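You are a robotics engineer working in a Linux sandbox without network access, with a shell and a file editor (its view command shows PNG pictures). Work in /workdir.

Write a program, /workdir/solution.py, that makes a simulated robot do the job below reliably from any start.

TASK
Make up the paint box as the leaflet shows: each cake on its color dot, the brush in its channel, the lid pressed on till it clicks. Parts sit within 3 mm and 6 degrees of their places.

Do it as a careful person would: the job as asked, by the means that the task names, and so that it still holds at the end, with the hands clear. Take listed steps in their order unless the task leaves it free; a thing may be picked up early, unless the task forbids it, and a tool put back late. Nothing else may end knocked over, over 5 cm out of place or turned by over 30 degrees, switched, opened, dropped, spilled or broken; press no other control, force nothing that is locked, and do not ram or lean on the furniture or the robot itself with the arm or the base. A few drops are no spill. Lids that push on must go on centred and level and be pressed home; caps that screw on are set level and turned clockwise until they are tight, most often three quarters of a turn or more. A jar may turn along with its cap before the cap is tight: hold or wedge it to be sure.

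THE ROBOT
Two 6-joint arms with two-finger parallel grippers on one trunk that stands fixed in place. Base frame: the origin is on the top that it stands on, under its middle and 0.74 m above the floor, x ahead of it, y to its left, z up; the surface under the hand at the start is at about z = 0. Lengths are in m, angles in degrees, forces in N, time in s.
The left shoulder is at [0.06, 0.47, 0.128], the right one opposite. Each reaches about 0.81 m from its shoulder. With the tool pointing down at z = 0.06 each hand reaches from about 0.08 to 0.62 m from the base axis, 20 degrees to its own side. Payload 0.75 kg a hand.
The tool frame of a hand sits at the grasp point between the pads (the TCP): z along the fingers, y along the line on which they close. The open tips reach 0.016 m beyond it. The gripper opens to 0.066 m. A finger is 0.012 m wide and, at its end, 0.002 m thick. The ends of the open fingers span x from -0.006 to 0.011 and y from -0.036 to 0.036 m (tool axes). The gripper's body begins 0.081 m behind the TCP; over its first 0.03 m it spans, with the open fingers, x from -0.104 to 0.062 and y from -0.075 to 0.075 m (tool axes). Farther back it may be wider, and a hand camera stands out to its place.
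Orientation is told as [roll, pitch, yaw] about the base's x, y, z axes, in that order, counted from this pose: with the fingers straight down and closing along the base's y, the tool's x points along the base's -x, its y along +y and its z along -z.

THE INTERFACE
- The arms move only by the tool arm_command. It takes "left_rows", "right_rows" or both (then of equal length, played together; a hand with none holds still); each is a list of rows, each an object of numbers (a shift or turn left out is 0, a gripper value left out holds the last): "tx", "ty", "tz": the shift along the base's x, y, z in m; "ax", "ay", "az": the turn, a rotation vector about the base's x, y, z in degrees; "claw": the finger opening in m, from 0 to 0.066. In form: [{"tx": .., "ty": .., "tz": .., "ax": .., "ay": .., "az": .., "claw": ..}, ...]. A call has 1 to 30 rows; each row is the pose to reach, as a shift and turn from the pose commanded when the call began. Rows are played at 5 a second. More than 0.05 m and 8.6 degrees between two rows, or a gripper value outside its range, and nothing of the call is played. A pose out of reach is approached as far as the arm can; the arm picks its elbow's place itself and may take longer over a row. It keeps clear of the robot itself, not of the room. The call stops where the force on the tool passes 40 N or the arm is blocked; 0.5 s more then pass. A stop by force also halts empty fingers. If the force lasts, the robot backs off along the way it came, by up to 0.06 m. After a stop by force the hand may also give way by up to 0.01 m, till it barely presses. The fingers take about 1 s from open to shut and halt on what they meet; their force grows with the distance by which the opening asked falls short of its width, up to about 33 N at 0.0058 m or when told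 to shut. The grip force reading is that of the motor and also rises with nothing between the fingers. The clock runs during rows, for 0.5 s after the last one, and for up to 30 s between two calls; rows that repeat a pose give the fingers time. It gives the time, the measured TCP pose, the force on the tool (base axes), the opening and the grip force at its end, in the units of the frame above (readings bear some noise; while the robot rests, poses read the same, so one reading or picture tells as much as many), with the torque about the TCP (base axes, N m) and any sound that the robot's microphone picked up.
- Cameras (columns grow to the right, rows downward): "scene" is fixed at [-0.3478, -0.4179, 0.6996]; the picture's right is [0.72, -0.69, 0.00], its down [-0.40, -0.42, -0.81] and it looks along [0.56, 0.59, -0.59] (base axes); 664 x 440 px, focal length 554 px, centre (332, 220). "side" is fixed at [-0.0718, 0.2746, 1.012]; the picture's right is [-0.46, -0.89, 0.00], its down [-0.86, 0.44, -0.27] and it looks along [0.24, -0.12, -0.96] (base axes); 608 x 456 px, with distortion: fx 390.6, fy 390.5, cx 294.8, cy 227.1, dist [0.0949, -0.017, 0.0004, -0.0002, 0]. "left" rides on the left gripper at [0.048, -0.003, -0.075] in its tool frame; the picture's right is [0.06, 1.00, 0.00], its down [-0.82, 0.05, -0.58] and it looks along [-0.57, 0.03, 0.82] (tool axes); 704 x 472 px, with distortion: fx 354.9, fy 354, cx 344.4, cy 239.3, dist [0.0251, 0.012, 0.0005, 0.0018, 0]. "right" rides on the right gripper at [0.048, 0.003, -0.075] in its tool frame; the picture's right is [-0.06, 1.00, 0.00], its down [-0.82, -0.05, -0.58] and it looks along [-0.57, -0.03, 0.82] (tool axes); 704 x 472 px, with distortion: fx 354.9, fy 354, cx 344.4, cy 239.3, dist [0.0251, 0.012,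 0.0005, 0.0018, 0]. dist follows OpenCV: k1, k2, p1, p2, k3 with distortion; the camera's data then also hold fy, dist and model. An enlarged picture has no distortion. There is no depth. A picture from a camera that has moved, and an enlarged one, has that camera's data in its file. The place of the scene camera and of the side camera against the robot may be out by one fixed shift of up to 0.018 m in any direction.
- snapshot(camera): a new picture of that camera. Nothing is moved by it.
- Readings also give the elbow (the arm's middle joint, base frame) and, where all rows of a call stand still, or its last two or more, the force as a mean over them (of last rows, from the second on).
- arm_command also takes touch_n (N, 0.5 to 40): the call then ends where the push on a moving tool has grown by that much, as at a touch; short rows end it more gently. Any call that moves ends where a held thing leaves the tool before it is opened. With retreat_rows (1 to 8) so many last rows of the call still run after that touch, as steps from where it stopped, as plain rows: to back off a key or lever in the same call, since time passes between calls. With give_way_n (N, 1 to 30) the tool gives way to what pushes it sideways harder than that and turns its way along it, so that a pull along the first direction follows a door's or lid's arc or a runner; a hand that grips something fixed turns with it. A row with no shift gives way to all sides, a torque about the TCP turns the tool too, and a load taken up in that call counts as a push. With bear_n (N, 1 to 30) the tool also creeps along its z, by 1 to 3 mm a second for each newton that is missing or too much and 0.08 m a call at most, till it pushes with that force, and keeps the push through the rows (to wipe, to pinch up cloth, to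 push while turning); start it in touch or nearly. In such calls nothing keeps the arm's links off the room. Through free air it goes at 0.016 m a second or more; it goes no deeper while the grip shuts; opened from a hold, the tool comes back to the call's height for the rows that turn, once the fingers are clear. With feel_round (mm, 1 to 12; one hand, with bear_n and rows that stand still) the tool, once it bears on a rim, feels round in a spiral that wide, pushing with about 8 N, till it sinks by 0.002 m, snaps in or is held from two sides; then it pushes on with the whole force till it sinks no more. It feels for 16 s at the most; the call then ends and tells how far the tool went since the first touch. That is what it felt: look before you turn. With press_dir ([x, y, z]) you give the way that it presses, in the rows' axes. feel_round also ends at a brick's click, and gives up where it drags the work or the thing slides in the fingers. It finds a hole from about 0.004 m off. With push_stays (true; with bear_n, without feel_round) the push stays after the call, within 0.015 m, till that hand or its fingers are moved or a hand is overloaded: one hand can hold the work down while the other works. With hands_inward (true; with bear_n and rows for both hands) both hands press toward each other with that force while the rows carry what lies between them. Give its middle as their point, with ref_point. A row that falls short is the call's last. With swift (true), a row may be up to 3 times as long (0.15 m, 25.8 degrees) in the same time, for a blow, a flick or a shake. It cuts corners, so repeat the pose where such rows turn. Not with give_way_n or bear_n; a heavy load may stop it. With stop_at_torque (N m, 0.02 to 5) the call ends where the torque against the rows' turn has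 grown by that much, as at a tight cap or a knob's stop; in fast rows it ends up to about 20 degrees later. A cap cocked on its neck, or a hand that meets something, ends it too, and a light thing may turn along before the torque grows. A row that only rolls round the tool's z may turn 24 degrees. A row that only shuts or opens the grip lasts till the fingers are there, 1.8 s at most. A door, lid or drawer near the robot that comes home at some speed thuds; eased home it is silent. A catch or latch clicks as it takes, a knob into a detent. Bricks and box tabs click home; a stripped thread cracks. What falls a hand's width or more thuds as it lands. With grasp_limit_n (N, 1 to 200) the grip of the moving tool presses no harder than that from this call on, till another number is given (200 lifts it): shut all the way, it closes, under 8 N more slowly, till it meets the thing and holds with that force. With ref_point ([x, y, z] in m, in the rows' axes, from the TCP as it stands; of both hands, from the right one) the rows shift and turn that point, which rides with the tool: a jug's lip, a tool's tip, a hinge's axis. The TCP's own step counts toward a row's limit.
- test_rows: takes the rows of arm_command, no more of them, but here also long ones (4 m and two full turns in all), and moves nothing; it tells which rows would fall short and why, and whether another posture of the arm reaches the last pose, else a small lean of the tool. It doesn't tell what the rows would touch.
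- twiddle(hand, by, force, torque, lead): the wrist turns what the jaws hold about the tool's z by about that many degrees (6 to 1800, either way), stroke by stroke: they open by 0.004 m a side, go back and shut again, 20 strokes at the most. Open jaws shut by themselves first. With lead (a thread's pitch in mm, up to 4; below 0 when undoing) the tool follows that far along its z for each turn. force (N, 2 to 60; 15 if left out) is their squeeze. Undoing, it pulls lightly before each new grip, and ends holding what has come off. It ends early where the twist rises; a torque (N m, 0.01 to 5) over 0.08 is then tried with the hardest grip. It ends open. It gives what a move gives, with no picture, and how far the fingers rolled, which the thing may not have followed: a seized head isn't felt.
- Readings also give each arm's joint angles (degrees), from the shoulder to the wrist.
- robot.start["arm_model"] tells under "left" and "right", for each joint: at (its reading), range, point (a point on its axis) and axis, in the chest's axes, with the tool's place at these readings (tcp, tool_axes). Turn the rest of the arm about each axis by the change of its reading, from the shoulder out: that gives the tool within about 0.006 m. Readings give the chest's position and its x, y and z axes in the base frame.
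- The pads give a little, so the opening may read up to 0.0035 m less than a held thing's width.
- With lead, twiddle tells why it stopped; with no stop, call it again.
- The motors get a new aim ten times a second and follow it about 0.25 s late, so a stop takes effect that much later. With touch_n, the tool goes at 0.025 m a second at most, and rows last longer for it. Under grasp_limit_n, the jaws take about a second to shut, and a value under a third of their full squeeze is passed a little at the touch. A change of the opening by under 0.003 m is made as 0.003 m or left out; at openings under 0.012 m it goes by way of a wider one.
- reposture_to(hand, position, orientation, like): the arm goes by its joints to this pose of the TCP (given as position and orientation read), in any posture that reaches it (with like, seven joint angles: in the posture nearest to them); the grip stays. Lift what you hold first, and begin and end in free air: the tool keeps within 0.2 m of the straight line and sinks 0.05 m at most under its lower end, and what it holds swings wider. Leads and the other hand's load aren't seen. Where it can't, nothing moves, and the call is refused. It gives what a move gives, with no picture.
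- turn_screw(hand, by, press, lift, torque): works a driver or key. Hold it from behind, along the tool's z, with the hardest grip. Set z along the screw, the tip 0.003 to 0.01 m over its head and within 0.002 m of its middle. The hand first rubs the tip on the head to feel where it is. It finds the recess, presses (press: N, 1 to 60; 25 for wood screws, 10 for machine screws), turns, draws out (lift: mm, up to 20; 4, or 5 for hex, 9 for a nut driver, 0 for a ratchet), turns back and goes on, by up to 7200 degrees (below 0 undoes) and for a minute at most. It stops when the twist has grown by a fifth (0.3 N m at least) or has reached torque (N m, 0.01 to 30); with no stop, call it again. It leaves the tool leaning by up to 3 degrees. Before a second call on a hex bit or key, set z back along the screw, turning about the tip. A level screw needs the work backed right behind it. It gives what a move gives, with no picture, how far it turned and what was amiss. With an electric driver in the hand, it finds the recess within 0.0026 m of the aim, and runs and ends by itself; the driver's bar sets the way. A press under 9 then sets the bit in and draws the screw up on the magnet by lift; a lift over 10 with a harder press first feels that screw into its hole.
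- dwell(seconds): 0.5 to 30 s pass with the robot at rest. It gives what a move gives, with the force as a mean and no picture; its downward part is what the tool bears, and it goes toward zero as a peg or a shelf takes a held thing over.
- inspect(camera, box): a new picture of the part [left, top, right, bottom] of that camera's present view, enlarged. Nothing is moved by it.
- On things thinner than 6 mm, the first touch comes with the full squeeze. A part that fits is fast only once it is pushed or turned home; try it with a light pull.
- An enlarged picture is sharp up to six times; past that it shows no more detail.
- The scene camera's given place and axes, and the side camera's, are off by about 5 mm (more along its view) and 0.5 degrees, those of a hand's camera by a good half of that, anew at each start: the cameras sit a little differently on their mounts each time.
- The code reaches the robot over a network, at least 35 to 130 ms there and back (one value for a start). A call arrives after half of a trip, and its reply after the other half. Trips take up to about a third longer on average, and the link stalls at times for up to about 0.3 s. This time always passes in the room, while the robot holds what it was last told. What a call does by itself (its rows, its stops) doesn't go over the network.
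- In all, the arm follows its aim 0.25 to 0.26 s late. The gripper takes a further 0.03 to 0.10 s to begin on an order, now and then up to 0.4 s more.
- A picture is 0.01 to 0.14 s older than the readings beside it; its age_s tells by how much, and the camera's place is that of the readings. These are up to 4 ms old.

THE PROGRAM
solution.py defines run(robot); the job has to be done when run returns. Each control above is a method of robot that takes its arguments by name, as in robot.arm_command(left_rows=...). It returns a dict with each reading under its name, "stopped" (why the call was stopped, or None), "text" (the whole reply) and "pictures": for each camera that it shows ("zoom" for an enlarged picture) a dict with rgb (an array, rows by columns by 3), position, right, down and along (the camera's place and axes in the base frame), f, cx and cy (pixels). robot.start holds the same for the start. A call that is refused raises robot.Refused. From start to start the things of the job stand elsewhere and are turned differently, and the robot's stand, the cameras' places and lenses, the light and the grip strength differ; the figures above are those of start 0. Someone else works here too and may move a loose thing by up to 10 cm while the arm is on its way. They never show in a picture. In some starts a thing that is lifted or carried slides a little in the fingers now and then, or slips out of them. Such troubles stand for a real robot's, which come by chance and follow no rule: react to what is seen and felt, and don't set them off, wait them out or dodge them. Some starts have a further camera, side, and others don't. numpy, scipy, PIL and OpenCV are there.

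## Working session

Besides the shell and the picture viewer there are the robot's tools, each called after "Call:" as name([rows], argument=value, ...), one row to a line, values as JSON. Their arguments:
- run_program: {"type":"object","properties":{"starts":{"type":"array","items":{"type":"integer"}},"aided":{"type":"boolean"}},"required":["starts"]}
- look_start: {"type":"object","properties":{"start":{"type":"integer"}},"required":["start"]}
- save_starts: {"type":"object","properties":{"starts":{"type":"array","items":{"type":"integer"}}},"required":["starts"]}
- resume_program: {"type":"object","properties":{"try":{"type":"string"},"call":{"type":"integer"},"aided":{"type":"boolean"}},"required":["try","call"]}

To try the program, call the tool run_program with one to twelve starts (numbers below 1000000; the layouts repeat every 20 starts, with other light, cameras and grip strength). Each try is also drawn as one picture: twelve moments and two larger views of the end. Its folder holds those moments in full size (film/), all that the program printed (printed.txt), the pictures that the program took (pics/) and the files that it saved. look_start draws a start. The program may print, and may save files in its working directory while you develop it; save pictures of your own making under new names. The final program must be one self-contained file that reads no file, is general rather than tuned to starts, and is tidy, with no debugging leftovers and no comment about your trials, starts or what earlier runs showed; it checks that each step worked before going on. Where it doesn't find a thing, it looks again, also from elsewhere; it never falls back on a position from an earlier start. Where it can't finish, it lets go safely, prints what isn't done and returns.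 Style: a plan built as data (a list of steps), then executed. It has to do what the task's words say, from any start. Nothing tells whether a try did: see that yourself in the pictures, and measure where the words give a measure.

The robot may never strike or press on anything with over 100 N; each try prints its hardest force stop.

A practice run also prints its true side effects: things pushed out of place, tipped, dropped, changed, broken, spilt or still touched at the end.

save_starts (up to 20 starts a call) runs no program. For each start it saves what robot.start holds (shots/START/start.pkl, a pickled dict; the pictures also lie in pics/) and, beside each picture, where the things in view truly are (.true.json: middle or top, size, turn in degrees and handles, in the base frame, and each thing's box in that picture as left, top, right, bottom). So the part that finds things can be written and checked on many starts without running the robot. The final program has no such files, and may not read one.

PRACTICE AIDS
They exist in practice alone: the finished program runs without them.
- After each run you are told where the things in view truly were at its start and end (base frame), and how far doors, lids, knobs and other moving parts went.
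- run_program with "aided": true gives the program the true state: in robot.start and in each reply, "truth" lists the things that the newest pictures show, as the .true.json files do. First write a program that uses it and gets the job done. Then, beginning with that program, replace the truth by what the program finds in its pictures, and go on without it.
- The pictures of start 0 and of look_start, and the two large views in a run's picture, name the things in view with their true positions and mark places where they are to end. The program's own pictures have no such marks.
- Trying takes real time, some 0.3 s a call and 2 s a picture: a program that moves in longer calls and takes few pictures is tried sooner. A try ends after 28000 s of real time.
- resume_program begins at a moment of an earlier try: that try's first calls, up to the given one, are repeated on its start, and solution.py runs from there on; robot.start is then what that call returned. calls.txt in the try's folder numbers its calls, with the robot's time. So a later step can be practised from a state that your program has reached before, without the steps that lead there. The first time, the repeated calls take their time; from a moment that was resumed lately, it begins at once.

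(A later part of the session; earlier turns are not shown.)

```bash
cd /workdir && cat src/d_case.py src/e_cakes.py
```

```text
# ------------------------------------------------------------------ the case

COLOURS = ["white", "yellow", "orange", "red", "pink", "purple", "blue", "teal", "green", "brown", "black"]
TINTS = {                                   # hue from and to, saturation from and to
    "yellow": (41, 64, 0.6, 1.0),
    "orange": (14, 36, 0.7, 1.0),
    "red": (-14, 11, 0.7, 1.0),
    "pink": (312, 355, 0.15, 0.7),
    "purple": (252, 295, 0.45, 1.0),
    "blue": (212, 248, 0.5, 1.0),
    "teal": (158, 195, 0.45, 1.0),
    "green": (92, 145, 0.45, 1.0),
    "brown": (10, 27, 0.5, 0.9),
    "white": (0, 360, 0.0, 0.15),
    "black": (0, 360, 0.0, 0.5),
}
BOARD = 9.0                                 # height of the board's top
# The case's frame lies under its middle, with x across it toward the wells and y toward white.
CASE_HALF = np.array([29.0, 136.5])
WALL_HALF = np.array([25.6, 133.3])
FLANGE, FLOOR, RIM = 2.5, 3.0, 8.0
WELLS, WELL_HALF = 7.1, np.array([16.2, 10.6])
CHANNEL, CHANNEL_HALF = -17.4, np.array([5.9, 93.2])
DOT_RADIUS = 6.4
DOTS = np.array([[9.9, 120.0 - 24 * k, 3.5] for k in range(11)])
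CAKE_HALF = np.array([15.5, 10.0, 6.5])


def well(colour):
    """Pose of a seated cake in the case's frame."""
    return frame((WELLS, DOTS[COLOURS.index(colour), 1], FLOOR + CAKE_HALF[2]))


def tinted(hsv, colour):
    first, last, least, most = TINTS[colour]
    return ((hsv[..., 0] - first) % 360 <= last - first) & (hsv[..., 1] >= least) & (hsv[..., 1] <= most)


def find_dots(view):
    """The row of dots in a view, as {well number: pixel}; the camera's pose may be well out."""
    spots = []
    for colour in COLOURS[1:9]:
        mask = tinted(view.hsv, colour) & (view.hsv[..., 1] * view.hsv[..., 2] > (0.35 if colour in COLOURS[:3] else 0.12))
        _, _, stats, middles = cv2.connectedComponentsWithStats(mask.astype(np.uint8))
        for (_, _, width, height, area), pixel in zip(stats[1:], middles[1:]):
            if area < max(20, 0.55 * width * height):
                continue
            place, right, below = view.on_plane(pixel + [[0, 0], [1, 0], [0, 1]], BOARD + FLOOR)
            size = area * norm(np.cross(right - place, below - place)) / (math.pi * DOT_RADIUS ** 2)
            if 0.55 < size < 1.6:
                spots.append((COLOURS.index(colour), pixel, place))
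    best = {}
    for (a, _, first), (b, _, second) in itertools.combinations(spots, 2):
        if a != b and 20 < norm(second - first) / abs(b - a) < 28:
            row = {k: pixel for k, pixel, place in spots
                   if norm(first + (second - first) * (k - a) / (b - a) - place) < 3}
            best = max(best, row, key=len)
    return best if len(best) >= 3 else {}


def case_from_dots(view, dots):
    numbers = np.array(list(dots))
    places = view.on_plane(np.array(list(dots.values())), BOARD + FLOOR)
    rotation = turn(Z * (heading(places[numbers.argmin()] - places[numbers.argmax()]) - 90))
    return frame(np.r_[(places.mean(0) - rotation @ DOTS[numbers].mean(0))[:2], BOARD], rotation)


def rim_edges(middle, half, counts):
    """The four edges round a hollow in the case; it is darker inside."""
    return [Edges.line(middle + out * half[1 - axis] - way * (half[axis] - 1.5),
                       middle + out * half[1 - axis] + way * (half[axis] - 1.5), -out, DARKER, counts[axis])
            for axis, way, across in ((0, X, Y), (1, Y, X)) for out in (across, -across)]


def case_edges(view, case, filled=(), others=(), rims=True):
    """The edges that a view shows of the case and the cakes in it; `others` are boxes in the way."""
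    eye = carry(inv(case), view.eye[:3, 3])
    rows = []
    for axis, side in itertools.product((0, 1), (-1, 1)):
        out, way = np.eye(3)[axis] * side, np.eye(3)[1 - axis]
        corners = [(CASE_HALF, 0.0), (CASE_HALF, FLANGE), (WALL_HALF, RIM)]
        half, height = max(corners, key=lambda c: (c[0][axis] - eye @ out) / (eye[2] - c[1]))
        middle, span = out * half[axis] + Z * height, way * (half[1 - axis] - 3)
        rows.append(Edges.line(middle - span, middle + span, out, TO_WOOD, (50, 12)[axis]))
    spokes = np.array([turn(Z * a)[0] for a in range(0, 360, 15)])
    for colour, dot in zip(COLOURS, DOTS):
        if colour not in filled:
            middle = np.array([WELLS, dot[1], RIM])
            ring = dot + spokes * DOT_RADIUS
            at_rim = ring + (eye - ring) * (RIM - dot[2]) / (eye[2] - dot[2])
            in_sight = (np.abs(at_rim - middle)[:, :2] < WELL_HALF - 1).all(1)
            rows.append(np.c_[ring, np.cross(Z, spokes), spokes, np.zeros_like(ring)][in_sight])
            rows += rim_edges(middle, WELL_HALF, (8, 5)) if rims else []
    rows += rim_edges(np.array([CHANNEL, 0, RIM]), CHANNEL_HALF, (6, 30)) if rims else []
    edges = Edges(rows)
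    points = carry(case, edges.points)
    covered = [hidden(points, view.eye[:3, 3], case @ cake, CAKE_HALF + 1.2) for cake in dict(filled).values()]
    tops = [Edges.line(*carry(cake, [(-x, y, CAKE_HALF[2] - 0.3), (x, y, CAKE_HALF[2] - 0.3)]), Y * np.sign(y), ANY, 4)
            for cake in dict(filled).values() for x, y in ((12, -9.7), (12, 9.7))]
    edges = Edges([edges.rows[~np.any([*covered, np.zeros(len(points))], 0)], *tops])
    points = carry(case, edges.points)
    keep = view.shows(points, 4 + view.f / 120)
    for pose, half in others:
        keep &= ~hidden(points, view.eye[:3, 3], pose, half + 1.2)
    return edges.only(keep)


def fit_arm(arm, views, case):
    """Calibrate an arm on pictures of the case.  Returns the case's pose as this arm finds it."""
    sightings = [(view, dots) for view, dots in ((view, find_dots(view)) for view in views) if dots]
    spread = np.r_[OFFSET_SPREAD, 10, 10, 3]
    x = np.r_[arm.offsets, 0, 0, 0]

    def placed(x):
        return case @ frame((x[-3], x[-2], 0), turn(Z * x[-1]))

    def eye(view, x):
        return arm.tip_at(view.joints, x[:-3]) @ arm.mount

    def dot_misfit(x):
        return np.concatenate([(view.project(carry(placed(x), DOTS[list(dots)]), eye(view, x))
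                                - list(dots.values())).ravel() for view, dots in sightings])

    def edge_misfit(x):
        return np.concatenate([found.misfit(placed(x), eye(found.view, x)) for found in hits]) / 3

    for scale in (50, 8, 2):
        x = solve(dot_misfit, x, spread, scale, rounds=2)
    for reach in (6, 4, 3):
        for view in views:
            view.eye = eye(view, x)
        hits = [view.seek(case_edges(view, placed(x), rims=False), placed(x), reach) for view in views]
        x = solve(edge_misfit, x, spread, reach / 10, rounds=2)
    arm.offsets = x[:-3]
    return placed(x), 3 * np.median(np.abs(edge_misfit(x)))


def fit_fingers(arm, views):
    """Find where the hand camera sits against the fingertips.  Returns the share of edges that fit."""
    def finger_edges(view, _):
        rows = []
        for side in (-1, 1):
            near, outer, far, far_up, outer_up = (FINGER[:5] + Y * view.opening / 2) * (1, side, 1)
            rows += [Edges.line(near - X, far + X, -Y * side, BRIGHTER, 10),
                     Edges.line(*along(far, far_up, 20)[[0, 5]], -Y * side, BRIGHTER, 10),
                     Edges.line(*along(outer, outer_up, 20)[[0, 5]], X, BRIGHTER, 10)]
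        return Edges(rows)

    for view in views:
        view.eye = arm.mount
    tip, share = track(views, finger_edges, np.eye(4), [4, 4, 4, 0.05, 0.05, 0.05], (6, 5, 3, 1.5, 0.8), 20)
    if share > 0.5:
        arm.mount = inv(tip) @ arm.mount
    for view in views:
        view.eye = view.tip @ arm.mount
        view.fingers = view.finger_mask()
    return share


def hand_pose(position, yaw=0.0, lean=(0, 0, 0)):
    """A tip pose with the fingers down, turned by `yaw` and then leant."""
    return frame(position, turn(lean) @ turn(Z * yaw) @ DOWN)


def viewing(point, distance, yaw=0.0, lean=(0, 0, 0)):
    """A tip pose from which the camera sees a point just short of the fingertips."""
    pose = hand_pose(point, yaw, lean)
    return pose @ frame((-44.5 + 0.27 * (distance + 91), 0, -distance))


# ------------------------------------------------------------------ finding cakes

# A cake's frame has x along its length, y across it and z through its thickness.
BEVEL = 1.0
GROUND = toned(np.array([205.0, 190.0, 160.0]))
COMPASS = np.array([turn(Z * a)[0, :2] for a in range(0, 360, 12)])
ATTITUDES = np.array([turn(Z * yaw) @ turn(Y * pitch) @ turn(X * roll)
                      for yaw in range(0, 360, 9) for pitch in (0, 14, 28, 42, 90)
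                      for roll in range(-75, 91, 15) if yaw < 180 or pitch % 90])


class Blob:
    """A patch of a picture that has a cake's colour, size and shape."""

    def __init__(self, view, contour, colour):
        self.view, self.hull = view, cv2.convexHull(contour)[:, 0].astype(float)
        hull = self.hull
        self.place = view.on_plane(hull.mean(0), BOARD + 4)[0]
        self.extent = (hull @ COMPASS.T).max(0) + 0.5
        self.weight = min(view.scale(self.place) / 4, 1)
        self.doubt = 0.1 if colour == "white" else 0.6   # the price of leaving out shaded faces
        self.sharpness = np.percentile(view.sharpness[contour[:, 0, 1], contour[:, 0, 0]], (5, 20)).mean()


def likeness(view, colour):
    """A picture in which this colour is high, and the levels at which to cut it."""
    hue, saturation, value = np.moveaxis(view.hsv, 2, 0)
    if colour == "white":
        return view.rgb[..., 2] * (saturation < 0.22), np.arange(110, 254, 4)
    if colour == "black":
        return (1 - value) * (saturation * value < 0.075), np.arange(0.6, 0.92, 0.02)
    first, last = np.add(TINTS[colour][:2], (-4, 9 if colour == "pink" else 2))
    lowest = {"pink": 0.1, "yellow": 0.45, "orange": 0.5}.get(colour, 0.35)
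    return saturation * ((hue - first) % 360 < last - first), np.arange(lowest, min(lowest + 0.4, 0.85), 0.03)


def find_blobs(view, colour):
    """The patches that could be this cake, wholly in view, those with the sharpest outline first."""
    picture, levels = likeness(view, colour)
    blocked = cv2.dilate(view.fingers, np.ones((5, 5), np.uint8))
    blocked[[0, -1]], blocked[:, [0, -1]] = 1, 1
    size = int(view.scale(view.on_plane(view.size / 2, BOARD)[0]) * {"black": 2.5, "red": 4.5}.get(colour, 1)) * 2 + 3
    brush = cv2.getStructuringElement(cv2.MORPH_ELLIPSE, (size, size))
    found = []
    for level in levels:
        mask = (picture > level).astype(np.uint8)
        mask &= cv2.dilate(cv2.morphologyEx(mask, cv2.MORPH_OPEN, brush), np.ones((size // 5 * 2 + 1,) * 2))
        for contour in cv2.findContours(mask, cv2.RETR_LIST, cv2.CHAIN_APPROX_NONE)[0]:
            area = -cv2.contourArea(contour, True)
            if area < 120 or blocked[contour[:, 0, 1], contour[:, 0, 0]].any():
                continue
            blob = Blob(view, contour, colour)
            ray = unit(blob.place - view.eye[:3, 3])
            flat = (view.on_plane(blob.hull, blob.place[2]) - view.eye[:3, 3])
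            flat *= norm(blob.place - view.eye[:3, 3]) / (flat @ ray)[:, None]
            flat = (flat @ np.linalg.svd(ray[None])[2][1:].T).astype(np.float32)
            width, length = sorted(cv2.minAreaRect(flat)[1])
            if area > 0.88 * cv2.contourArea(blob.hull.astype(np.float32)) and 10 < width < 33 and 19 < length < 43 \
                    and 230 < cv2.contourArea(flat) < 930:
                found.append(blob)
    best = []
    for blob in sorted(found, key=lambda b: -b.sharpness):
        if all(norm(blob.place - other.place) > 12 for other in best):
            best.append(blob)
    return [blob for blob in best if shade_fits(blob, colour)]


def shade_fits(blob, colour):
    """Whether a patch has this tint and, as tells orange from brown, the brightness against the ground."""
    middle = blob.hull.mean(0)
    inside = blob.view.sample(np.vstack([middle + (blob.hull - middle) * k for k in (0.2, 0.5, 0.7)]))
    around = blob.view.sample(middle + (blob.hull - middle) * 1.7)
    ratio = np.percentile(inside.max(1), 75) / np.percentile(around.max(1), 70)
    low, high = {"orange": (0.88, 9), "brown": (0.25, 0.88), "white": (0.97, 9), "black": (0, 0.45)}.get(colour, (0, 9))
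    tint = cv2.cvtColor(np.median(inside, 0)[None, None] / 255, cv2.COLOR_RGB2HSV)[0, 0]
    return low < ratio < high and tinted(tint, colour)


def cake_edges(view, pose, colour, tint, others=()):
    """The edges of a cake that a view shows; `tint` is its colour in that view, if it lies on bare ground."""
    eye, outline = carry(inv(pose), view.eye[:3, 3]), ANY
    if tint is not None:
        to_ground = GROUND - toned(tint)
        outline = {"white": DARKER, "black": BRIGHTER}.get(colour, unit(to_ground - to_ground.mean()))
    rows = []
    for axis in range(3):
        way, first, second = np.roll(np.eye(3), -axis, 0)
        for a, b in itertools.product((first, -first), (second, -second)):
            middle, span = (a + b) * (CAKE_HALF - BEVEL), way * (CAKE_HALF - 2)
            sight = unit(eye - middle)
            facing = sorted([a @ sight, b @ sight])
            count = int(CAKE_HALF[axis] * math.sqrt(1 - (way @ sight) ** 2))
            if facing[0] < 0 < facing[1]:
                out = np.cross(way, sight)
                out = unit(out * np.sign(out @ (a + b)))
                shaded = colour == "white" and (a if a @ sight > 0 else b) @ pose[2, :3] < 0.5
                contrast = ANY if shaded else outline
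            elif facing[0] > 0.08:
                out, contrast = unit(a + b + (b - a) * 0.4 * ((a - b) @ pose[2, :3])), ANY
            else:
                continue
            middle = middle + out * BEVEL
            if count:
                rows.append(Edges.line(middle - span, middle + span, out, contrast, count))
    edges = Edges(rows, ratios=True)
    points = carry(pose, edges.points)
    keep = view.shows(points, 3 + view.f / 250)
    for other, half in others:
        keep &= ~hidden(points, view.eye[:3, 3], other, half)
    return edges.only(keep)


def tint_at(view, pose):
    return np.median(view.sample(view.project(carry(pose, SIGNS * (5, 3, 1)))), 0)


def depth_below(pose):
    """How far a cake reaches under its middle."""
    return np.abs(pose[..., 2, :3]) @ (CAKE_HALF - BEVEL) + BEVEL


def tilt_of(pose):
    return math.degrees(math.acos(min(abs(pose[2, 2]), 1.0)))


def outline_misfit(blob, places, attitudes):
    """How far a patch reaches beyond cakes so posed, in mm, toward each point of the compass."""
    view, corners = blob.view, SIGNS * (CAKE_HALF - BEVEL)
    points = places[:, None] + corners @ np.swapaxes(attitudes, 1, 2)
    beyond = (blob.extent - view.project(points) @ COMPASS.T) / view.scale(blob.place) - BEVEL
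    up = attitudes[:, 2] * (np.abs(attitudes[:, 2]) == np.abs(attitudes[:, 2]).max(1, keepdims=True))
    whole, top = beyond.min(1), np.where((up @ corners.T > 0)[..., None], beyond, np.inf).min(1)
    return np.where((whole < 0) & (np.abs(top) + blob.doubt < -whole), top - blob.doubt, whole)


def cake_guesses(blobs, floors):
    """Resting poses that roughly give these outlines: the best level ones and the best tilted ones."""
    blob = blobs[-1]
    level = np.abs(ATTITUDES[:, 2]).max(1) > 0.999
    groups = [(floor, ATTITUDES[level] if floor == floors[-1] else ATTITUDES) for floor in floors]
    attitudes = np.vstack([group for _, group in groups])
    heights = np.concatenate([floor + depth_below(group) for floor, group in groups])
    pixels = np.tile(blob.hull.mean(0), (len(attitudes), 1))
    for _ in range(3):
        places = blob.view.on_plane(pixels, heights[:, None])
        pixels += outline_misfit(blob, places, attitudes) @ COMPASS * 2 / len(COMPASS) * blob.view.scale(blob.place)
    costs = sum(np.log1p(np.abs(outline_misfit(each, places, attitudes)) / 0.7).mean(1) * each.weight
                for each in blobs)
    guesses = {True: [], False: []}
    for k in np.argsort(costs)[:400]:
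        is_level = bool(np.abs(attitudes[k, 2]).max() > 0.999)
        pose = frame(places[k], attitudes[k])
        if len(guesses[is_level]) < (3 if is_level else 5) and not any(alike(pose, g, 4, 17) for g in guesses[is_level]):
            guesses[is_level].append(pose)
    return guesses


def alike(pose, other, shift, spin):
    """Whether two poses of a cake are the same to within a shift and a turn."""
    return norm(pose[:3, 3] - other[:3, 3]) < shift and \
        np.abs(np.diag(pose[:3, :3].T @ other[:3, :3])).min() > math.cos(math.radians(spin))


def fit_cake(blobs, colour, floors=(0.0, BOARD)):
    """The resting pose of a cake seen in some patches, and how well the pictures agree (0 to 1)."""
    views = [blob.view for blob in blobs]
    tints = {blob.view: tint_at(blob.view, frame(blob.place)) for blob in blobs}

    def edges(view, pose):
        return cake_edges(view, pose, colour, tints[view])

    fits = []
    for level, guesses in cake_guesses(blobs, floors).items():
        for guess in guesses:
            spin = np.where(np.abs(guess[2, :3]) > 0.9, 6, 0.3) if level else [6, 6, 6]
            pose, share = track(views, edges, guess, np.r_[2, 2, 2, spin], (2.0, 1.5, 0.8, 0.5), 4)
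            astray = [np.minimum(np.abs(outline_misfit(blob, pose[None, :3, 3], pose[None, :3, :3])), 1.5).mean()
                      for blob in blobs]
            foot = np.abs(pose[2, 3] - depth_below(pose) - floors[:-1]).min()
            afloat = 0 if level else max(foot - 2, 0) + max(10 - tilt_of(pose), 0) / 2
            fits.append((share - 0.25 * np.average(astray, weights=[blob.weight for blob in blobs])
                         - 0.02 * afloat + 0.06 * level, pose))
    score, pose = max(fits, key=lambda fit: fit[0])
    return pose, score


def held_cake(view, colour, expected):
    """A cake's pose in the tip frame.  Between the pads it can only slide and roll."""
    tint = tint_at(view, view.tip @ expected)
    across = np.abs(expected[1, :3]) > 0.9
    spread = np.r_[np.where(across, 0.3, 0.6), 0.1, 0.1, 0.1]

    def fit(x, z, roll):
        guess = view.tip @ moved(expected, (x, 0, z), Y * roll)
        pose, share = track([view], lambda v, p: cake_edges(v, p, colour, tint), guess, spread,
                            (2.0, 1.2, 0.7, 0.4), 4)
        grip = inv(view.tip) @ pose
        return share - 0.01 * norm(gap(grip, expected) / (1, 1, 1, 2, 2, 2)), grip

    share, grip = fit(0, 0, 0)
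    if share < 0.75:
        share, grip = max([(share, grip), *itertools.starmap(fit, itertools.product(
            (-6, -3, 0, 3, 6), (0, 4), range(-30, 31, 10)))], key=lambda found: found[0])
    return grip, share
```

```bash
cd /workdir && cat src/ee_long.py src/f_room.py src/g_bench.py
```

```text
# ------------------------------------------------------------------ the brush and the lid

# The brush's frame lies in its middle, with y toward the end of the handle.
HANDLE = np.array([[-53.0, 4.5], [48.0, 4.5], [88.0, 2.4], [91.0, 1.0]])        # y and radius
BRUSH_HALF = np.array([4.5, 91.0, 4.5])
FROM_RED = (-0.82, 0.41, 0.41)
# The lid's frame lies in the middle of its top, with the label toward -x and -y.
LID_HALF = np.array([29.0, 136.5, 8.5])
LID_LINES = np.array([26.9, 134.5])
LABEL, LABEL_HALF = np.array([-18.3, -70.0, 0.0]), np.array([6.35, 55.0])
FROM_PURPLE = (-0.3, 0.9, -0.4)


def brush_edges(view, pose):
    sight = unit(carry(inv(pose), view.eye[:3, 3]) * (1, 0, 1))
    across = np.cross(Y, sight)
    rows = [Edges.line(Y * (first + 2) + out * thick, Y * last + out * thin, out, FROM_RED, int((last - first) / 3))
            for (first, thick), (last, thin) in zip(HANDLE[:2], HANDLE[1:3]) for out in (across, -across)]
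    for y, radius, out in ((HANDLE[0, 0], 3.6, -Y), (HANDLE[-1, 0], 0.0, Y)):
        middle = Y * y + sight * radius
        rows.append(Edges.line(middle - across * 1.2, middle + across * 1.2, out, FROM_RED, 8))
    edges = Edges(rows, ratios=True)
    return edges.only(view.shows(carry(pose, edges.points), 4))


def lid_edges(view, pose):
    rows = []
    for middle, half, sign, counts in ((np.zeros(3), LID_LINES + 1, 1, (12, 45)), (np.zeros(3), LID_LINES - 1, -1, (12, 45)),
                                       (LABEL, LABEL_HALF, 1, (8, 16))):
        for (axis, way, across), side in itertools.product(((0, X, Y), (1, Y, X)), (-1, 1)):
            centre, span = middle + across * side * half[1 - axis], way * (half[axis] - 2)
            rows.append(Edges.line(centre - span, centre + span, across * side * sign, FROM_PURPLE, counts[axis]))
    edges = Edges(rows, ratios=True)
    return edges.only(view.shows(carry(pose, edges.points), 4))


def spot_brush(view):
    """The brush's pose in a view that shows the whole of it, and the share of its edges that agree."""
    fits = [(None, 0.0)]
    for height in (22.0, 13.0):
        marks = [(tinted(view.hsv, "red") & (view.hsv[..., 2] > 0.15), along(Y * -72, Y * 72, 72))]
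        middle, votes = locate(view, height, marks, range(-88, 92, 4))
        for yaw in (0, 180) if votes > 0.75 else ():
            guess = middle @ frame(rotation=turn(Z * yaw)) @ frame(Y * -HANDLE[[0, -1], 0].mean())
            pose, share = track([view], brush_edges, guess, [4, 4, 4, 0.5, 0.01, 3], (6, 4, 2, 1, 0.6), 6)
            fits.append((pose, share * view.shows(carry(pose, HANDLE[[0, -1], :1] * Y)).all()))
    return max(fits, key=lambda fit: fit[1])


def spot_lid(view):
    """The lid's pose in a view that shows most of it, and the share of its edges that agree."""
    red, green, blue = np.moveaxis(toned(view.rgb), 2, 0)
    corners = np.c_[SIGNS[[0, 2, 6, 4], :2] * LID_LINES, np.zeros(4)]
    lines = [along(a, b, int(norm(b - a) / 6) + 8) for a, b in zip(corners, np.roll(corners, 1, 0))]
    label = [along(LABEL + (x, -55, 0), LABEL + (x, 55, 0), 18) for x in (-1, 5)]
    guess, votes = locate(view, BOARD + 2 * LID_HALF[2],
                          [((np.minimum(red, blue) - green > 6) & (view.fingers == 0), np.vstack(lines + label))])
    if votes < 0.4:
        return None, 0.0
    return track([view], lid_edges, guess, [4, 4, 4, 2, 2, 3], (6, 4, 2, 1, 0.6), 4)


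EDGES = {"brush": brush_edges, "lid": lid_edges}


# ------------------------------------------------------------------ keeping clear

BOARD_HALF = np.array([110.0, 300.0, BOARD / 2])


def hand_points(opening):
    """Points on the hand's outside, in the tip frame."""
    fingers = [(x, side * (opening / 2 + y), -up)
               for up in (0, 4, 8, 13, 20, 28, 38, 50, 62, 75) for side in (-1, 1)
               for x in (-5 - 0.33 * up, 0, 5 + 0.2 * up) for y in (0.09 * up, 1.5 + 0.45 * up)]
    body = itertools.product((-107, -50, 0, 59), (-75, 0, 75), (-97, -127))
    camera = itertools.product((30, 62), (-22, 22), (-84,))
    wrist = itertools.product((-45, 45), (-45, 45), (-170, -220))
    return np.array([*fingers, *body, *camera, *wrist], float)


def clearance(tips, opening, boxes, load=None):
    """The least room that the hand has at some poses; its upper parts are given a wider berth."""
    points = hand_points(opening)
    points = points if load is None else np.vstack([points, load])
    berth = np.tile(0.06 * np.clip(-points[:, 2], 0, 100), len(tips))
    points = np.vstack([carry(tip, points) for tip in tips])
    return min((box_distance(points, *box) - berth).min() for box in boxes)


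def backed(pose, distance):
    """A tip pose drawn back along the fingers."""
    return pose @ frame((0, 0, -distance))


def lean_of(tip):
    return angle(-tip[:3, 2], Z)


def gate(arm, pose, height, room):
    """A pose above this one, drawn away from the leaflet, the trunk and the shoulder by up to `room`."""
    place = np.array([np.clip(pose[0, 3], 130 + room, 460 - room), pose[1, 3], height])
    outward = (place - arm.pivots[0]) * (1, 1, 0)
    return frame(place + unit(outward) * (np.clip(norm(outward), 190 + room, 640 - room) - norm(outward)), pose[:3, :3])


def travel(arm, goal, boxes, load=None, **options):
    """Go to a pose by the first of several routes that keeps clear of the room and of the robot."""
    start, routes = arm.tip, []
    wanted = min(9, *(clearance([pose], arm.opening, boxes, load) - 2 for pose in (start, goal)))
    for rise, room in ((0, 0), (25, 0), (40, 70), (70, 100), (110, 120), (160, 130)):
        gates = [gate(arm, pose, max(start[2, 3], goal[2, 3]) + rise, room) for pose in (start, goal)]
        stops = [pose for pose in gates if rise and arm.posture(pose) is not None] + [goal]
        path = arm.route(stops, 20)
        spare = clearance([arm.tip_at(joints) for joints in path], arm.opening, boxes, load) - wanted
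        if spare > -4 and arm.permits(path):
            routes.append((spare, stops))
            if spare >= 0:
                break
    if not routes:
        raise Trouble(f"the {arm.name} hand has no clear way to {goal[:3, 3].round()}")
    arm.go(*max(routes, key=lambda route: route[0])[1], **options)


def best_pose(arm, choices, opening, boxes, depths=(0,), load=None, room=3.0):
    """The cheapest of some (cost, tip pose) that the arm can take, with lack of room as a cost too."""
    best = (math.inf, None)
    for cost, pose in sorted(choices, key=lambda choice: choice[0]):
        if cost >= best[0]:
            break
        tips = [backed(pose, depth) for depth in depths]
        width = opening(pose) if callable(opening) else opening
        cost += max(room - clearance(tips, width, boxes, load), 0) ** 2
        if cost < best[0] and arm.allows(*tips[::-1]):
            best = cost, pose
    if best[1] is None:
        raise Trouble(f"the {arm.name} hand can't get to {choices[0][1][:3, 3].round()}" if choices else "there is no way to do it")
    return best[1]


def cake_grasps(cake):
    """Ways to take a cake, with their costs.  Best is by its ends, square to its top."""
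    for axis, sign in itertools.product(range(3), (-1, 1)):
        closing = cake[:3, axis] * sign
        slope = math.degrees(math.asin(np.clip(closing[2], -1, 1)))
        if abs(slope) > 50:
            continue
        level = unit(closing * (1, 1, 0))
        for skew, roll in itertools.product((0, -8, 8, -16, 16, -24, 24), range(-45, 46, 5)):
            tip = hand_pose(cake[:3, 3], heading(level) - 90, np.cross(level, Z) * (slope + skew))
            tip = tip @ frame(rotation=turn(Y * roll))
            up = cake[:3, np.abs(cake[2, :3] * (np.arange(3) != axis)).argmax()]
            up = up * np.sign(up[2])
            rise = np.abs(up @ cake[:3, :3]) @ CAKE_HALF - 7 + 4 * abs(up @ tip[:3, 0])
            tip[:3, 3] += up * rise
            askew = angle(-tip[:3, 2], cake[:3, 2] * np.sign(cake[2, 2]))
            if axis == 0 and askew < 18:
                cost = (askew / 8) ** 2 / 2
            elif tilt_of(cake) < 58:
                cost = 4.0 + (askew / 40) ** 2
            else:
                cost = 4.0 + (askew / 40) ** 2 + 30 * (abs(closing @ cake[:3, 2]) > 0.9)
            yield cost + (skew / 9) ** 2 + (lean_of(tip) / 28) ** 2, tip


def layings(spot, grip):
    """Ways to lay a held cake on a spot, with their costs.  Let go at a tilt, it falls flat."""
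    for flip, yaw, roll in itertools.product((0, 180), (0, 180), range(-60, 61, 5)):
        flat = spot @ frame(rotation=turn(Z * yaw) @ turn(X * flip)) @ inv(grip)
        tip = moved(flat, spin=flat[:3, 1] * roll)
        cake = tip @ grip
        tip[:3, 3] += spot[:3, 3] + Z * (depth_below(cake) - CAKE_HALF[2]) - cake[:3, 3]
        if lean_of(tip) < 52:
            yield (roll / 22) ** 2 + (lean_of(tip) / 30) ** 2 + 0.1 * tip[0, 0], tip


# ------------------------------------------------------------------ the bench

# Where the case, the brush and the lid are laid out on the board, and the brush's rests.
LAID_OUT = {"case": frame((-25, 0, BOARD / 2)), "brush": frame((-95, 0, 17.0)), "lid": frame((66, 0, 21.5))}
RESTS, REST_HALF = [frame((-95, y, 10.5)) for y in (-45, 45)], np.array([11.0, 5.0, 6.0])
TO_LID_MIDDLE = frame(-Z * LID_HALF[2])
AREA = np.array([*itertools.product(range(-240, 181, 20), range(-440, 441, 20), [5.0])])    # where cakes may lie


class Bench:
    """The two arms, and what is known of the things before them."""

    def __init__(self, robot):
        self.arms = {name: Arm(robot, name) for name in ("left", "right")}
        self.active = None          # the arm that is at work
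        self.held = None            # the name of the part in its fingers, and its pose in the tip frame
        self.case = self.board = None
        self.parts = {}             # brush and lid: their poses
        self.cakes = {}             # the loose cakes' poses, by colour
        self.sightings = {}         # the patches in which they were last seen
        self.misread = []           # colours and places that turned out not to be cakes
        self.filled = {}            # the seated cakes' poses in the case, by colour
        self.unseen = np.ones(len(AREA))
        self.open_views = {}        # for each arm, a whole picture with the fingers open

    # -- the room

    def part(self, name):
        return self.parts.get(name, self.board @ LAID_OUT[name])

    def boxes(self, *without):
        """Everything that the hand has to keep clear of, as poses and half sizes."""
        board = self.board
        boxes = {
            "table": (frame((0, 0, -500)), np.array([2000, 2000, 500.0])),
            "board": (board, BOARD_HALF),
            "leaflet": (board @ frame((130, 0, -BOARD / 2), turn(Y * 26.5)) @ frame((200, 0, 0)),
                        np.array([200, 900, 400.0])),
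            "clutter": (board @ frame((0, -640, 0)), np.array([300, 260, 52.0])),
            "case": (self.case, np.r_[WALL_HALF + 1, RIM]),
            "lid": (self.part("lid") @ TO_LID_MIDDLE, LID_HALF),
            "brush": (self.part("brush"), BRUSH_HALF),
            **{number: (board @ rest, REST_HALF) for number, rest in enumerate(RESTS)},
            **{name: (frame(arm.pivots[0] * (1, 1, 0)), np.array([90, 90, 50.0])) for name, arm in self.arms.items()},
            **{colour: (pose, CAKE_HALF) for colour, pose in self.cakes.items()},
            **{colour: (self.case @ pose, CAKE_HALF) for colour, pose in self.filled.items()},
        }
        return [box for name, box in boxes.items() if name not in without]

    def floors_at(self, place):
        """The heights at which a cake may rest near a place, the highest last."""
        if box_distance(place[None], self.case, np.r_[CASE_HALF, 99])[0] < 15:
            return np.array([0, FLOOR, RIM, FLOOR + 2 * CAKE_HALF[2]]) + BOARD
        if box_distance(place[None], self.part("lid"), LID_HALF + Z * 99)[0] < 15:
            return np.array([0, BOARD, BOARD + 2 * LID_HALF[2]])
        return np.array([0, BOARD])

    def by_nearness(self, place):
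        """Both arms, the one nearer to a place first."""
        return sorted(self.arms.values(), key=lambda arm: norm((place - arm.pivots[0])[:2]))

    def park(self, arm):
        goal = hand_pose((230, arm.side * 370, 200))
        if self.board is None:
            arm.go(goal)
        else:
            travel(arm, goal, self.boxes(), claw=WIDE)

    def use(self, arm):
        """Give this arm the bench to itself."""
        if self.active is not arm:
            for other in self.arms.values():
                if other is not arm:
                    self.park(other)
            self.active = arm
        return arm

    def view_from(self, arm, pose, points=None, margin=0.0):
        travel(self.use(arm), pose, self.boxes(), hold=2, claw=WIDE)
        return arm.look(points, margin)

    def overviews(self, place):
        """Views of a place from above, then of its surroundings, by either arm."""
        for shift in (0 * X, X * 60, X * -60, Y * 90, Y * -90):
            for arm in map(self.use, self.by_nearness(place)):
                poses = (viewing(place + shift, distance, 0, Y * lean + X * -arm.side * roll)
                         for distance in (130, 170) for lean in (0, -10, -20, 15) for roll in (0, 15))
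                pose = next((pose for pose in poses if clearance([pose], WIDE, self.boxes()) > 8 and arm.allows(pose)), None)
                if pose is not None:
                    yield self.view_from(arm, pose)

    # -- the case, the brush and the lid

    def calibrate(self, name):
        """Find the case, and fit the arm's kinematics and its camera's seat to pictures of it."""
        arm = self.use(self.arms[name])
        side = arm.side
        for x, y in ((250, 130), (210, 60), (290, 180), (170, 150)):
            arm.go(hand_pose((x, side * y, 190)), hold=2)
            views = [arm.look()]
            if dots := find_dots(views[0]):
                break
        else:
            raise Trouble("the case wasn't found")
        case = case_from_dots(views[0], dots)
        target = np.array([case[0, 3] + 7, side * np.clip(side * case[1, 3] + 40, 50, 120), 12])
        for distance, yaw, lean, shift in (
                (70, 0, (0, 0, 0), 0), (80, 80, (0, 0, 0), -20), (130, 0, (0, 14, 0), 10),
                (110, -45, (0, -14, 0), 10), (120, -90, (-20, 0, 0), 0), (110, -90, (12, 0, 0), 40),
                (50, -90, (0, 0, 0), 40)):
            goal = viewing(target + Y * side * shift, distance, side * yaw, np.multiply(lean, (side, 1, 1)))
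            if arm.posture(goal) is not None:
                arm.go(goal, hold=2)
                views.append(arm.look())
        fingers = fit_fingers(arm, views)
        case, error = fit_arm(arm, views, case)
        say(arm.name, "calibrated", fingers, error)
        if fingers < 0.5 or error > 1.5:
            raise Trouble(f"the {arm.name} arm's pictures of the case don't agree")
        if self.case is None:
            self.case, self.board = case, case @ inv(LAID_OUT["case"])
        arm.base = self.case @ inv(case) @ arm.base
        self.open_views[name] = views[0]

    def follow_case(self, view, others=()):
        """Bring the case's pose up to date from a view; it slides easily."""
        best = (None, 0.0)
        for x, y in sorted(itertools.product((0, -4, 4, -9, 9), repeat=2), key=norm):
            if best[1] > (0.88 if abs(x) + abs(y) < 5 else 0.72):
                break
            fit = track([view], lambda v, p: case_edges(v, p, self.filled, others), moved(self.case, (x, y, 0)),
                        [2, 2, 0.3, 0.1, 0.1, 0.8], (3, 2, 1, 0.6))
            best = max(best, fit, key=lambda each: each[1])
        say("  case", gap(best[0], self.case), best[1])
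        if best[1] < 0.55:
            raise Trouble("the case isn't where it was")
        self.case = frame(best[0][:3, 3], turn(Z * heading(best[0][:3, 0])))
        self.case[2, 3] = np.clip(self.case[2, 3], BOARD - 1, BOARD + 1)

    def find_part(self, name):
        """Look for the brush or the lid.  Returns the view in which it was found."""
        for view in self.overviews(self.part(name)[:3, 3]):
            pose, share = {"brush": spot_brush, "lid": spot_lid}[name](view)
            say("  find", name, None if pose is None else gap(pose, np.eye(4)), share)
            if share > 0.6:
                self.parts[name] = pose
                return view
        raise Trouble(f"the {name} wasn't found")

    # -- looking for cakes

    def scan(self, view):
        """Note the loose cakes that a view shows."""
        for colour in set(COLOURS) - set(self.filled):
            fits = []
            for blob in find_blobs(view, colour):
                x, y, _ = carry(inv(self.board), blob.place)
                if -280 < x < 215 and abs(y) < 560 and not any(
                        colour == other and norm(blob.place - place) < 15 for other, place in self.misread):
                    pose, score = fit_cake([blob], colour, self.floors_at(blob.place))
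                    on_case = box_distance(blob.place[None], self.case, np.r_[CASE_HALF, 99])[0] < 0
                    blob.merit = score + min(blob.sharpness, 15) / 60 - 0.3 * (on_case and colour == "white") \
                        - max(abs(y) - 380, 0) / 400
                    fits.append((blob.merit, blob, pose))
            if fits:
                merit, blob, pose = max(fits, key=lambda fit: fit[0])
                if merit > (self.sightings[colour].merit if colour in self.sightings else 0.6):
                    self.sightings[colour], self.cakes[colour] = blob, pose

    def sweep(self, arm, interest):
        """Views of an arm's half of the bench, each covering as much of interest as there is left."""
        cells = carry(self.board, AREA)
        poses = [hand_pose((x, self.board[1, 3] + arm.side * y, 205), arm.side * yaw, Y * lean)
                 for x, y, yaw, lean in itertools.product(range(190, 400, 40), range(60, 420, 70),
                                                          (0, 60, -60, 120, -120), (0, 15))]
        local = np.array([carry(inv(pose), cells) for pose in poses])
        view = self.open_views[arm.name]
        sights = view.shows(carry(view.tip, local.reshape(-1, 3)), 28).reshape(len(poses), -1)
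        sights &= norm(local - arm.mount[:3, 3], axis=2) < 400
        interest = interest * (arm.side * AREA[:, 1] > -40)
        for _ in poses:
            gains = sights @ interest
            best = gains.argmax()
            if gains[best] < 1:
                return
            if clearance([poses[best]], WIDE, self.boxes()) > 10 and self.use(arm).allows(poses[best]):
                yield self.view_from(arm, poses[best])
                interest = interest * (1 - 0.9 * sights[best])
                self.unseen *= 1 - 0.9 * sights[best]
            sights[best] = False

    def survey(self, name):
        on_board = np.exp(-(box_distance(AREA, np.eye(4), BOARD_HALF).clip(0) / 50) ** 2)
        for view in itertools.islice(self.sweep(self.arms[name], on_board), 4):
            self.scan(view)

    def search(self, colour, near=None):
        """Look round till the cake shows: near a place, where no picture has been yet, then anywhere."""
        self.forget(colour)
        arms, rounds = list(self.arms.values()), [(self.unseen, 3), (np.ones(len(AREA)), 7)]
        if near is not None:
            arms = self.by_nearness(near)
            distances = norm((carry(self.board, AREA) - near)[:, :2], axis=1)
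            rounds.insert(0, (4 * np.exp(-(distances / 80) ** 2), 3))
        for (interest, count), arm in itertools.product(rounds, arms):
            for view in itertools.islice(self.sweep(arm, interest), count):
                self.scan(view)
                if colour in self.cakes:
                    return
        self.misread.clear()
        raise Trouble(f"the {colour} cake wasn't found")

    def forget(self, colour):
        self.sightings.pop(colour, None)
        self.cakes.pop(colour, None)

    def see_cake(self, arm, colour, earlier):
        """Fit the cake to a fresh close picture, together with earlier patches that still hold."""
        place = self.cakes[colour][:3, 3]
        blobs = [blob for blob in find_blobs(arm.look(place, 42), colour) if norm((blob.place - place)[:2]) < 40]
        if not blobs:
            return None
        blob = min(blobs, key=lambda blob: norm(blob.place - place))
        floors = self.floors_at(blob.place)
        pose, score = fit_cake([*earlier, blob], colour, floors)
        if earlier and score < 0.65:
            pose, score = max((pose, score), fit_cake([blob], colour, floors), key=lambda fit: fit[1])
        say("  see", colour, pose[:3, 3], "tilt", tilt_of(pose), "score", score)
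        if score < 0.5:
            return None
        self.cakes[colour] = pose
        return blob

    def check_seat(self, colour):
        """Look at a well along the case and across it.  Returns whether its cake lies flat in it."""
        arm, views = self.active, []
        self.filled.pop(colour, None)
        for turned in (False, True):
            seat = self.case @ well(colour)
            self.cakes[colour] = seat
            if turned:
                poses = [((yaw / 30) ** 2 + (lean / 20) ** 2, viewing(seat[:3, 3], 45, yaw, X * -arm.side * lean))
                         for yaw in (0, 30, -30, 180) for lean in (0, 12, 24)]
                travel(arm, best_pose(arm, poses, WIDE, self.boxes(), room=8), self.boxes(), hold=2, claw=WIDE)
            view = arm.look(seat[:3, 3] - X * 7, 48)
            self.follow_case(view, [(seat, CAKE_HALF + 2)])
            view.eye = inv(self.case) @ view.eye
            views.append(view)
        others = [(pose, CAKE_HALF) for pose in self.filled.values()]

        def top_edges(view, pose):
            found = cake_edges(view, pose, colour, None, others)
            return found.only(found.points[:, 2] > 0)

        fits = []
        for x, y in itertools.product((0, -1, 1), repeat=2):
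            guess = well(colour) @ frame((2 * x, 2 * y, 2.5 * bool(x or y)), turn(np.array([14 * y, -9 * x, 0]) / (1 + abs(x * y))))
            fits.append(track(views, top_edges, guess, [1, 1, 1, 2, 2, 1.5], (2, 1.2, 0.7, 0.5), 4))
        pose, share = max(fits, key=lambda fit: fit[1])
        off = gap(pose, well(colour))
        say("  SEATED?", colour, off, share)
        if share < 0.55:
            self.forget(colour)
            raise Trouble(f"the {colour} cake isn't seen at its well")
        self.cakes[colour] = self.case @ pose
        if np.abs(off[:3]).max() < 1.5 and tilt_of(pose) < 5:
            self.forget(colour)
            self.filled[colour] = frame(well(colour)[:3, 3] + off[:3] * (1, 1, 0), turn(Z * off[5]))
        return colour in self.filled
```

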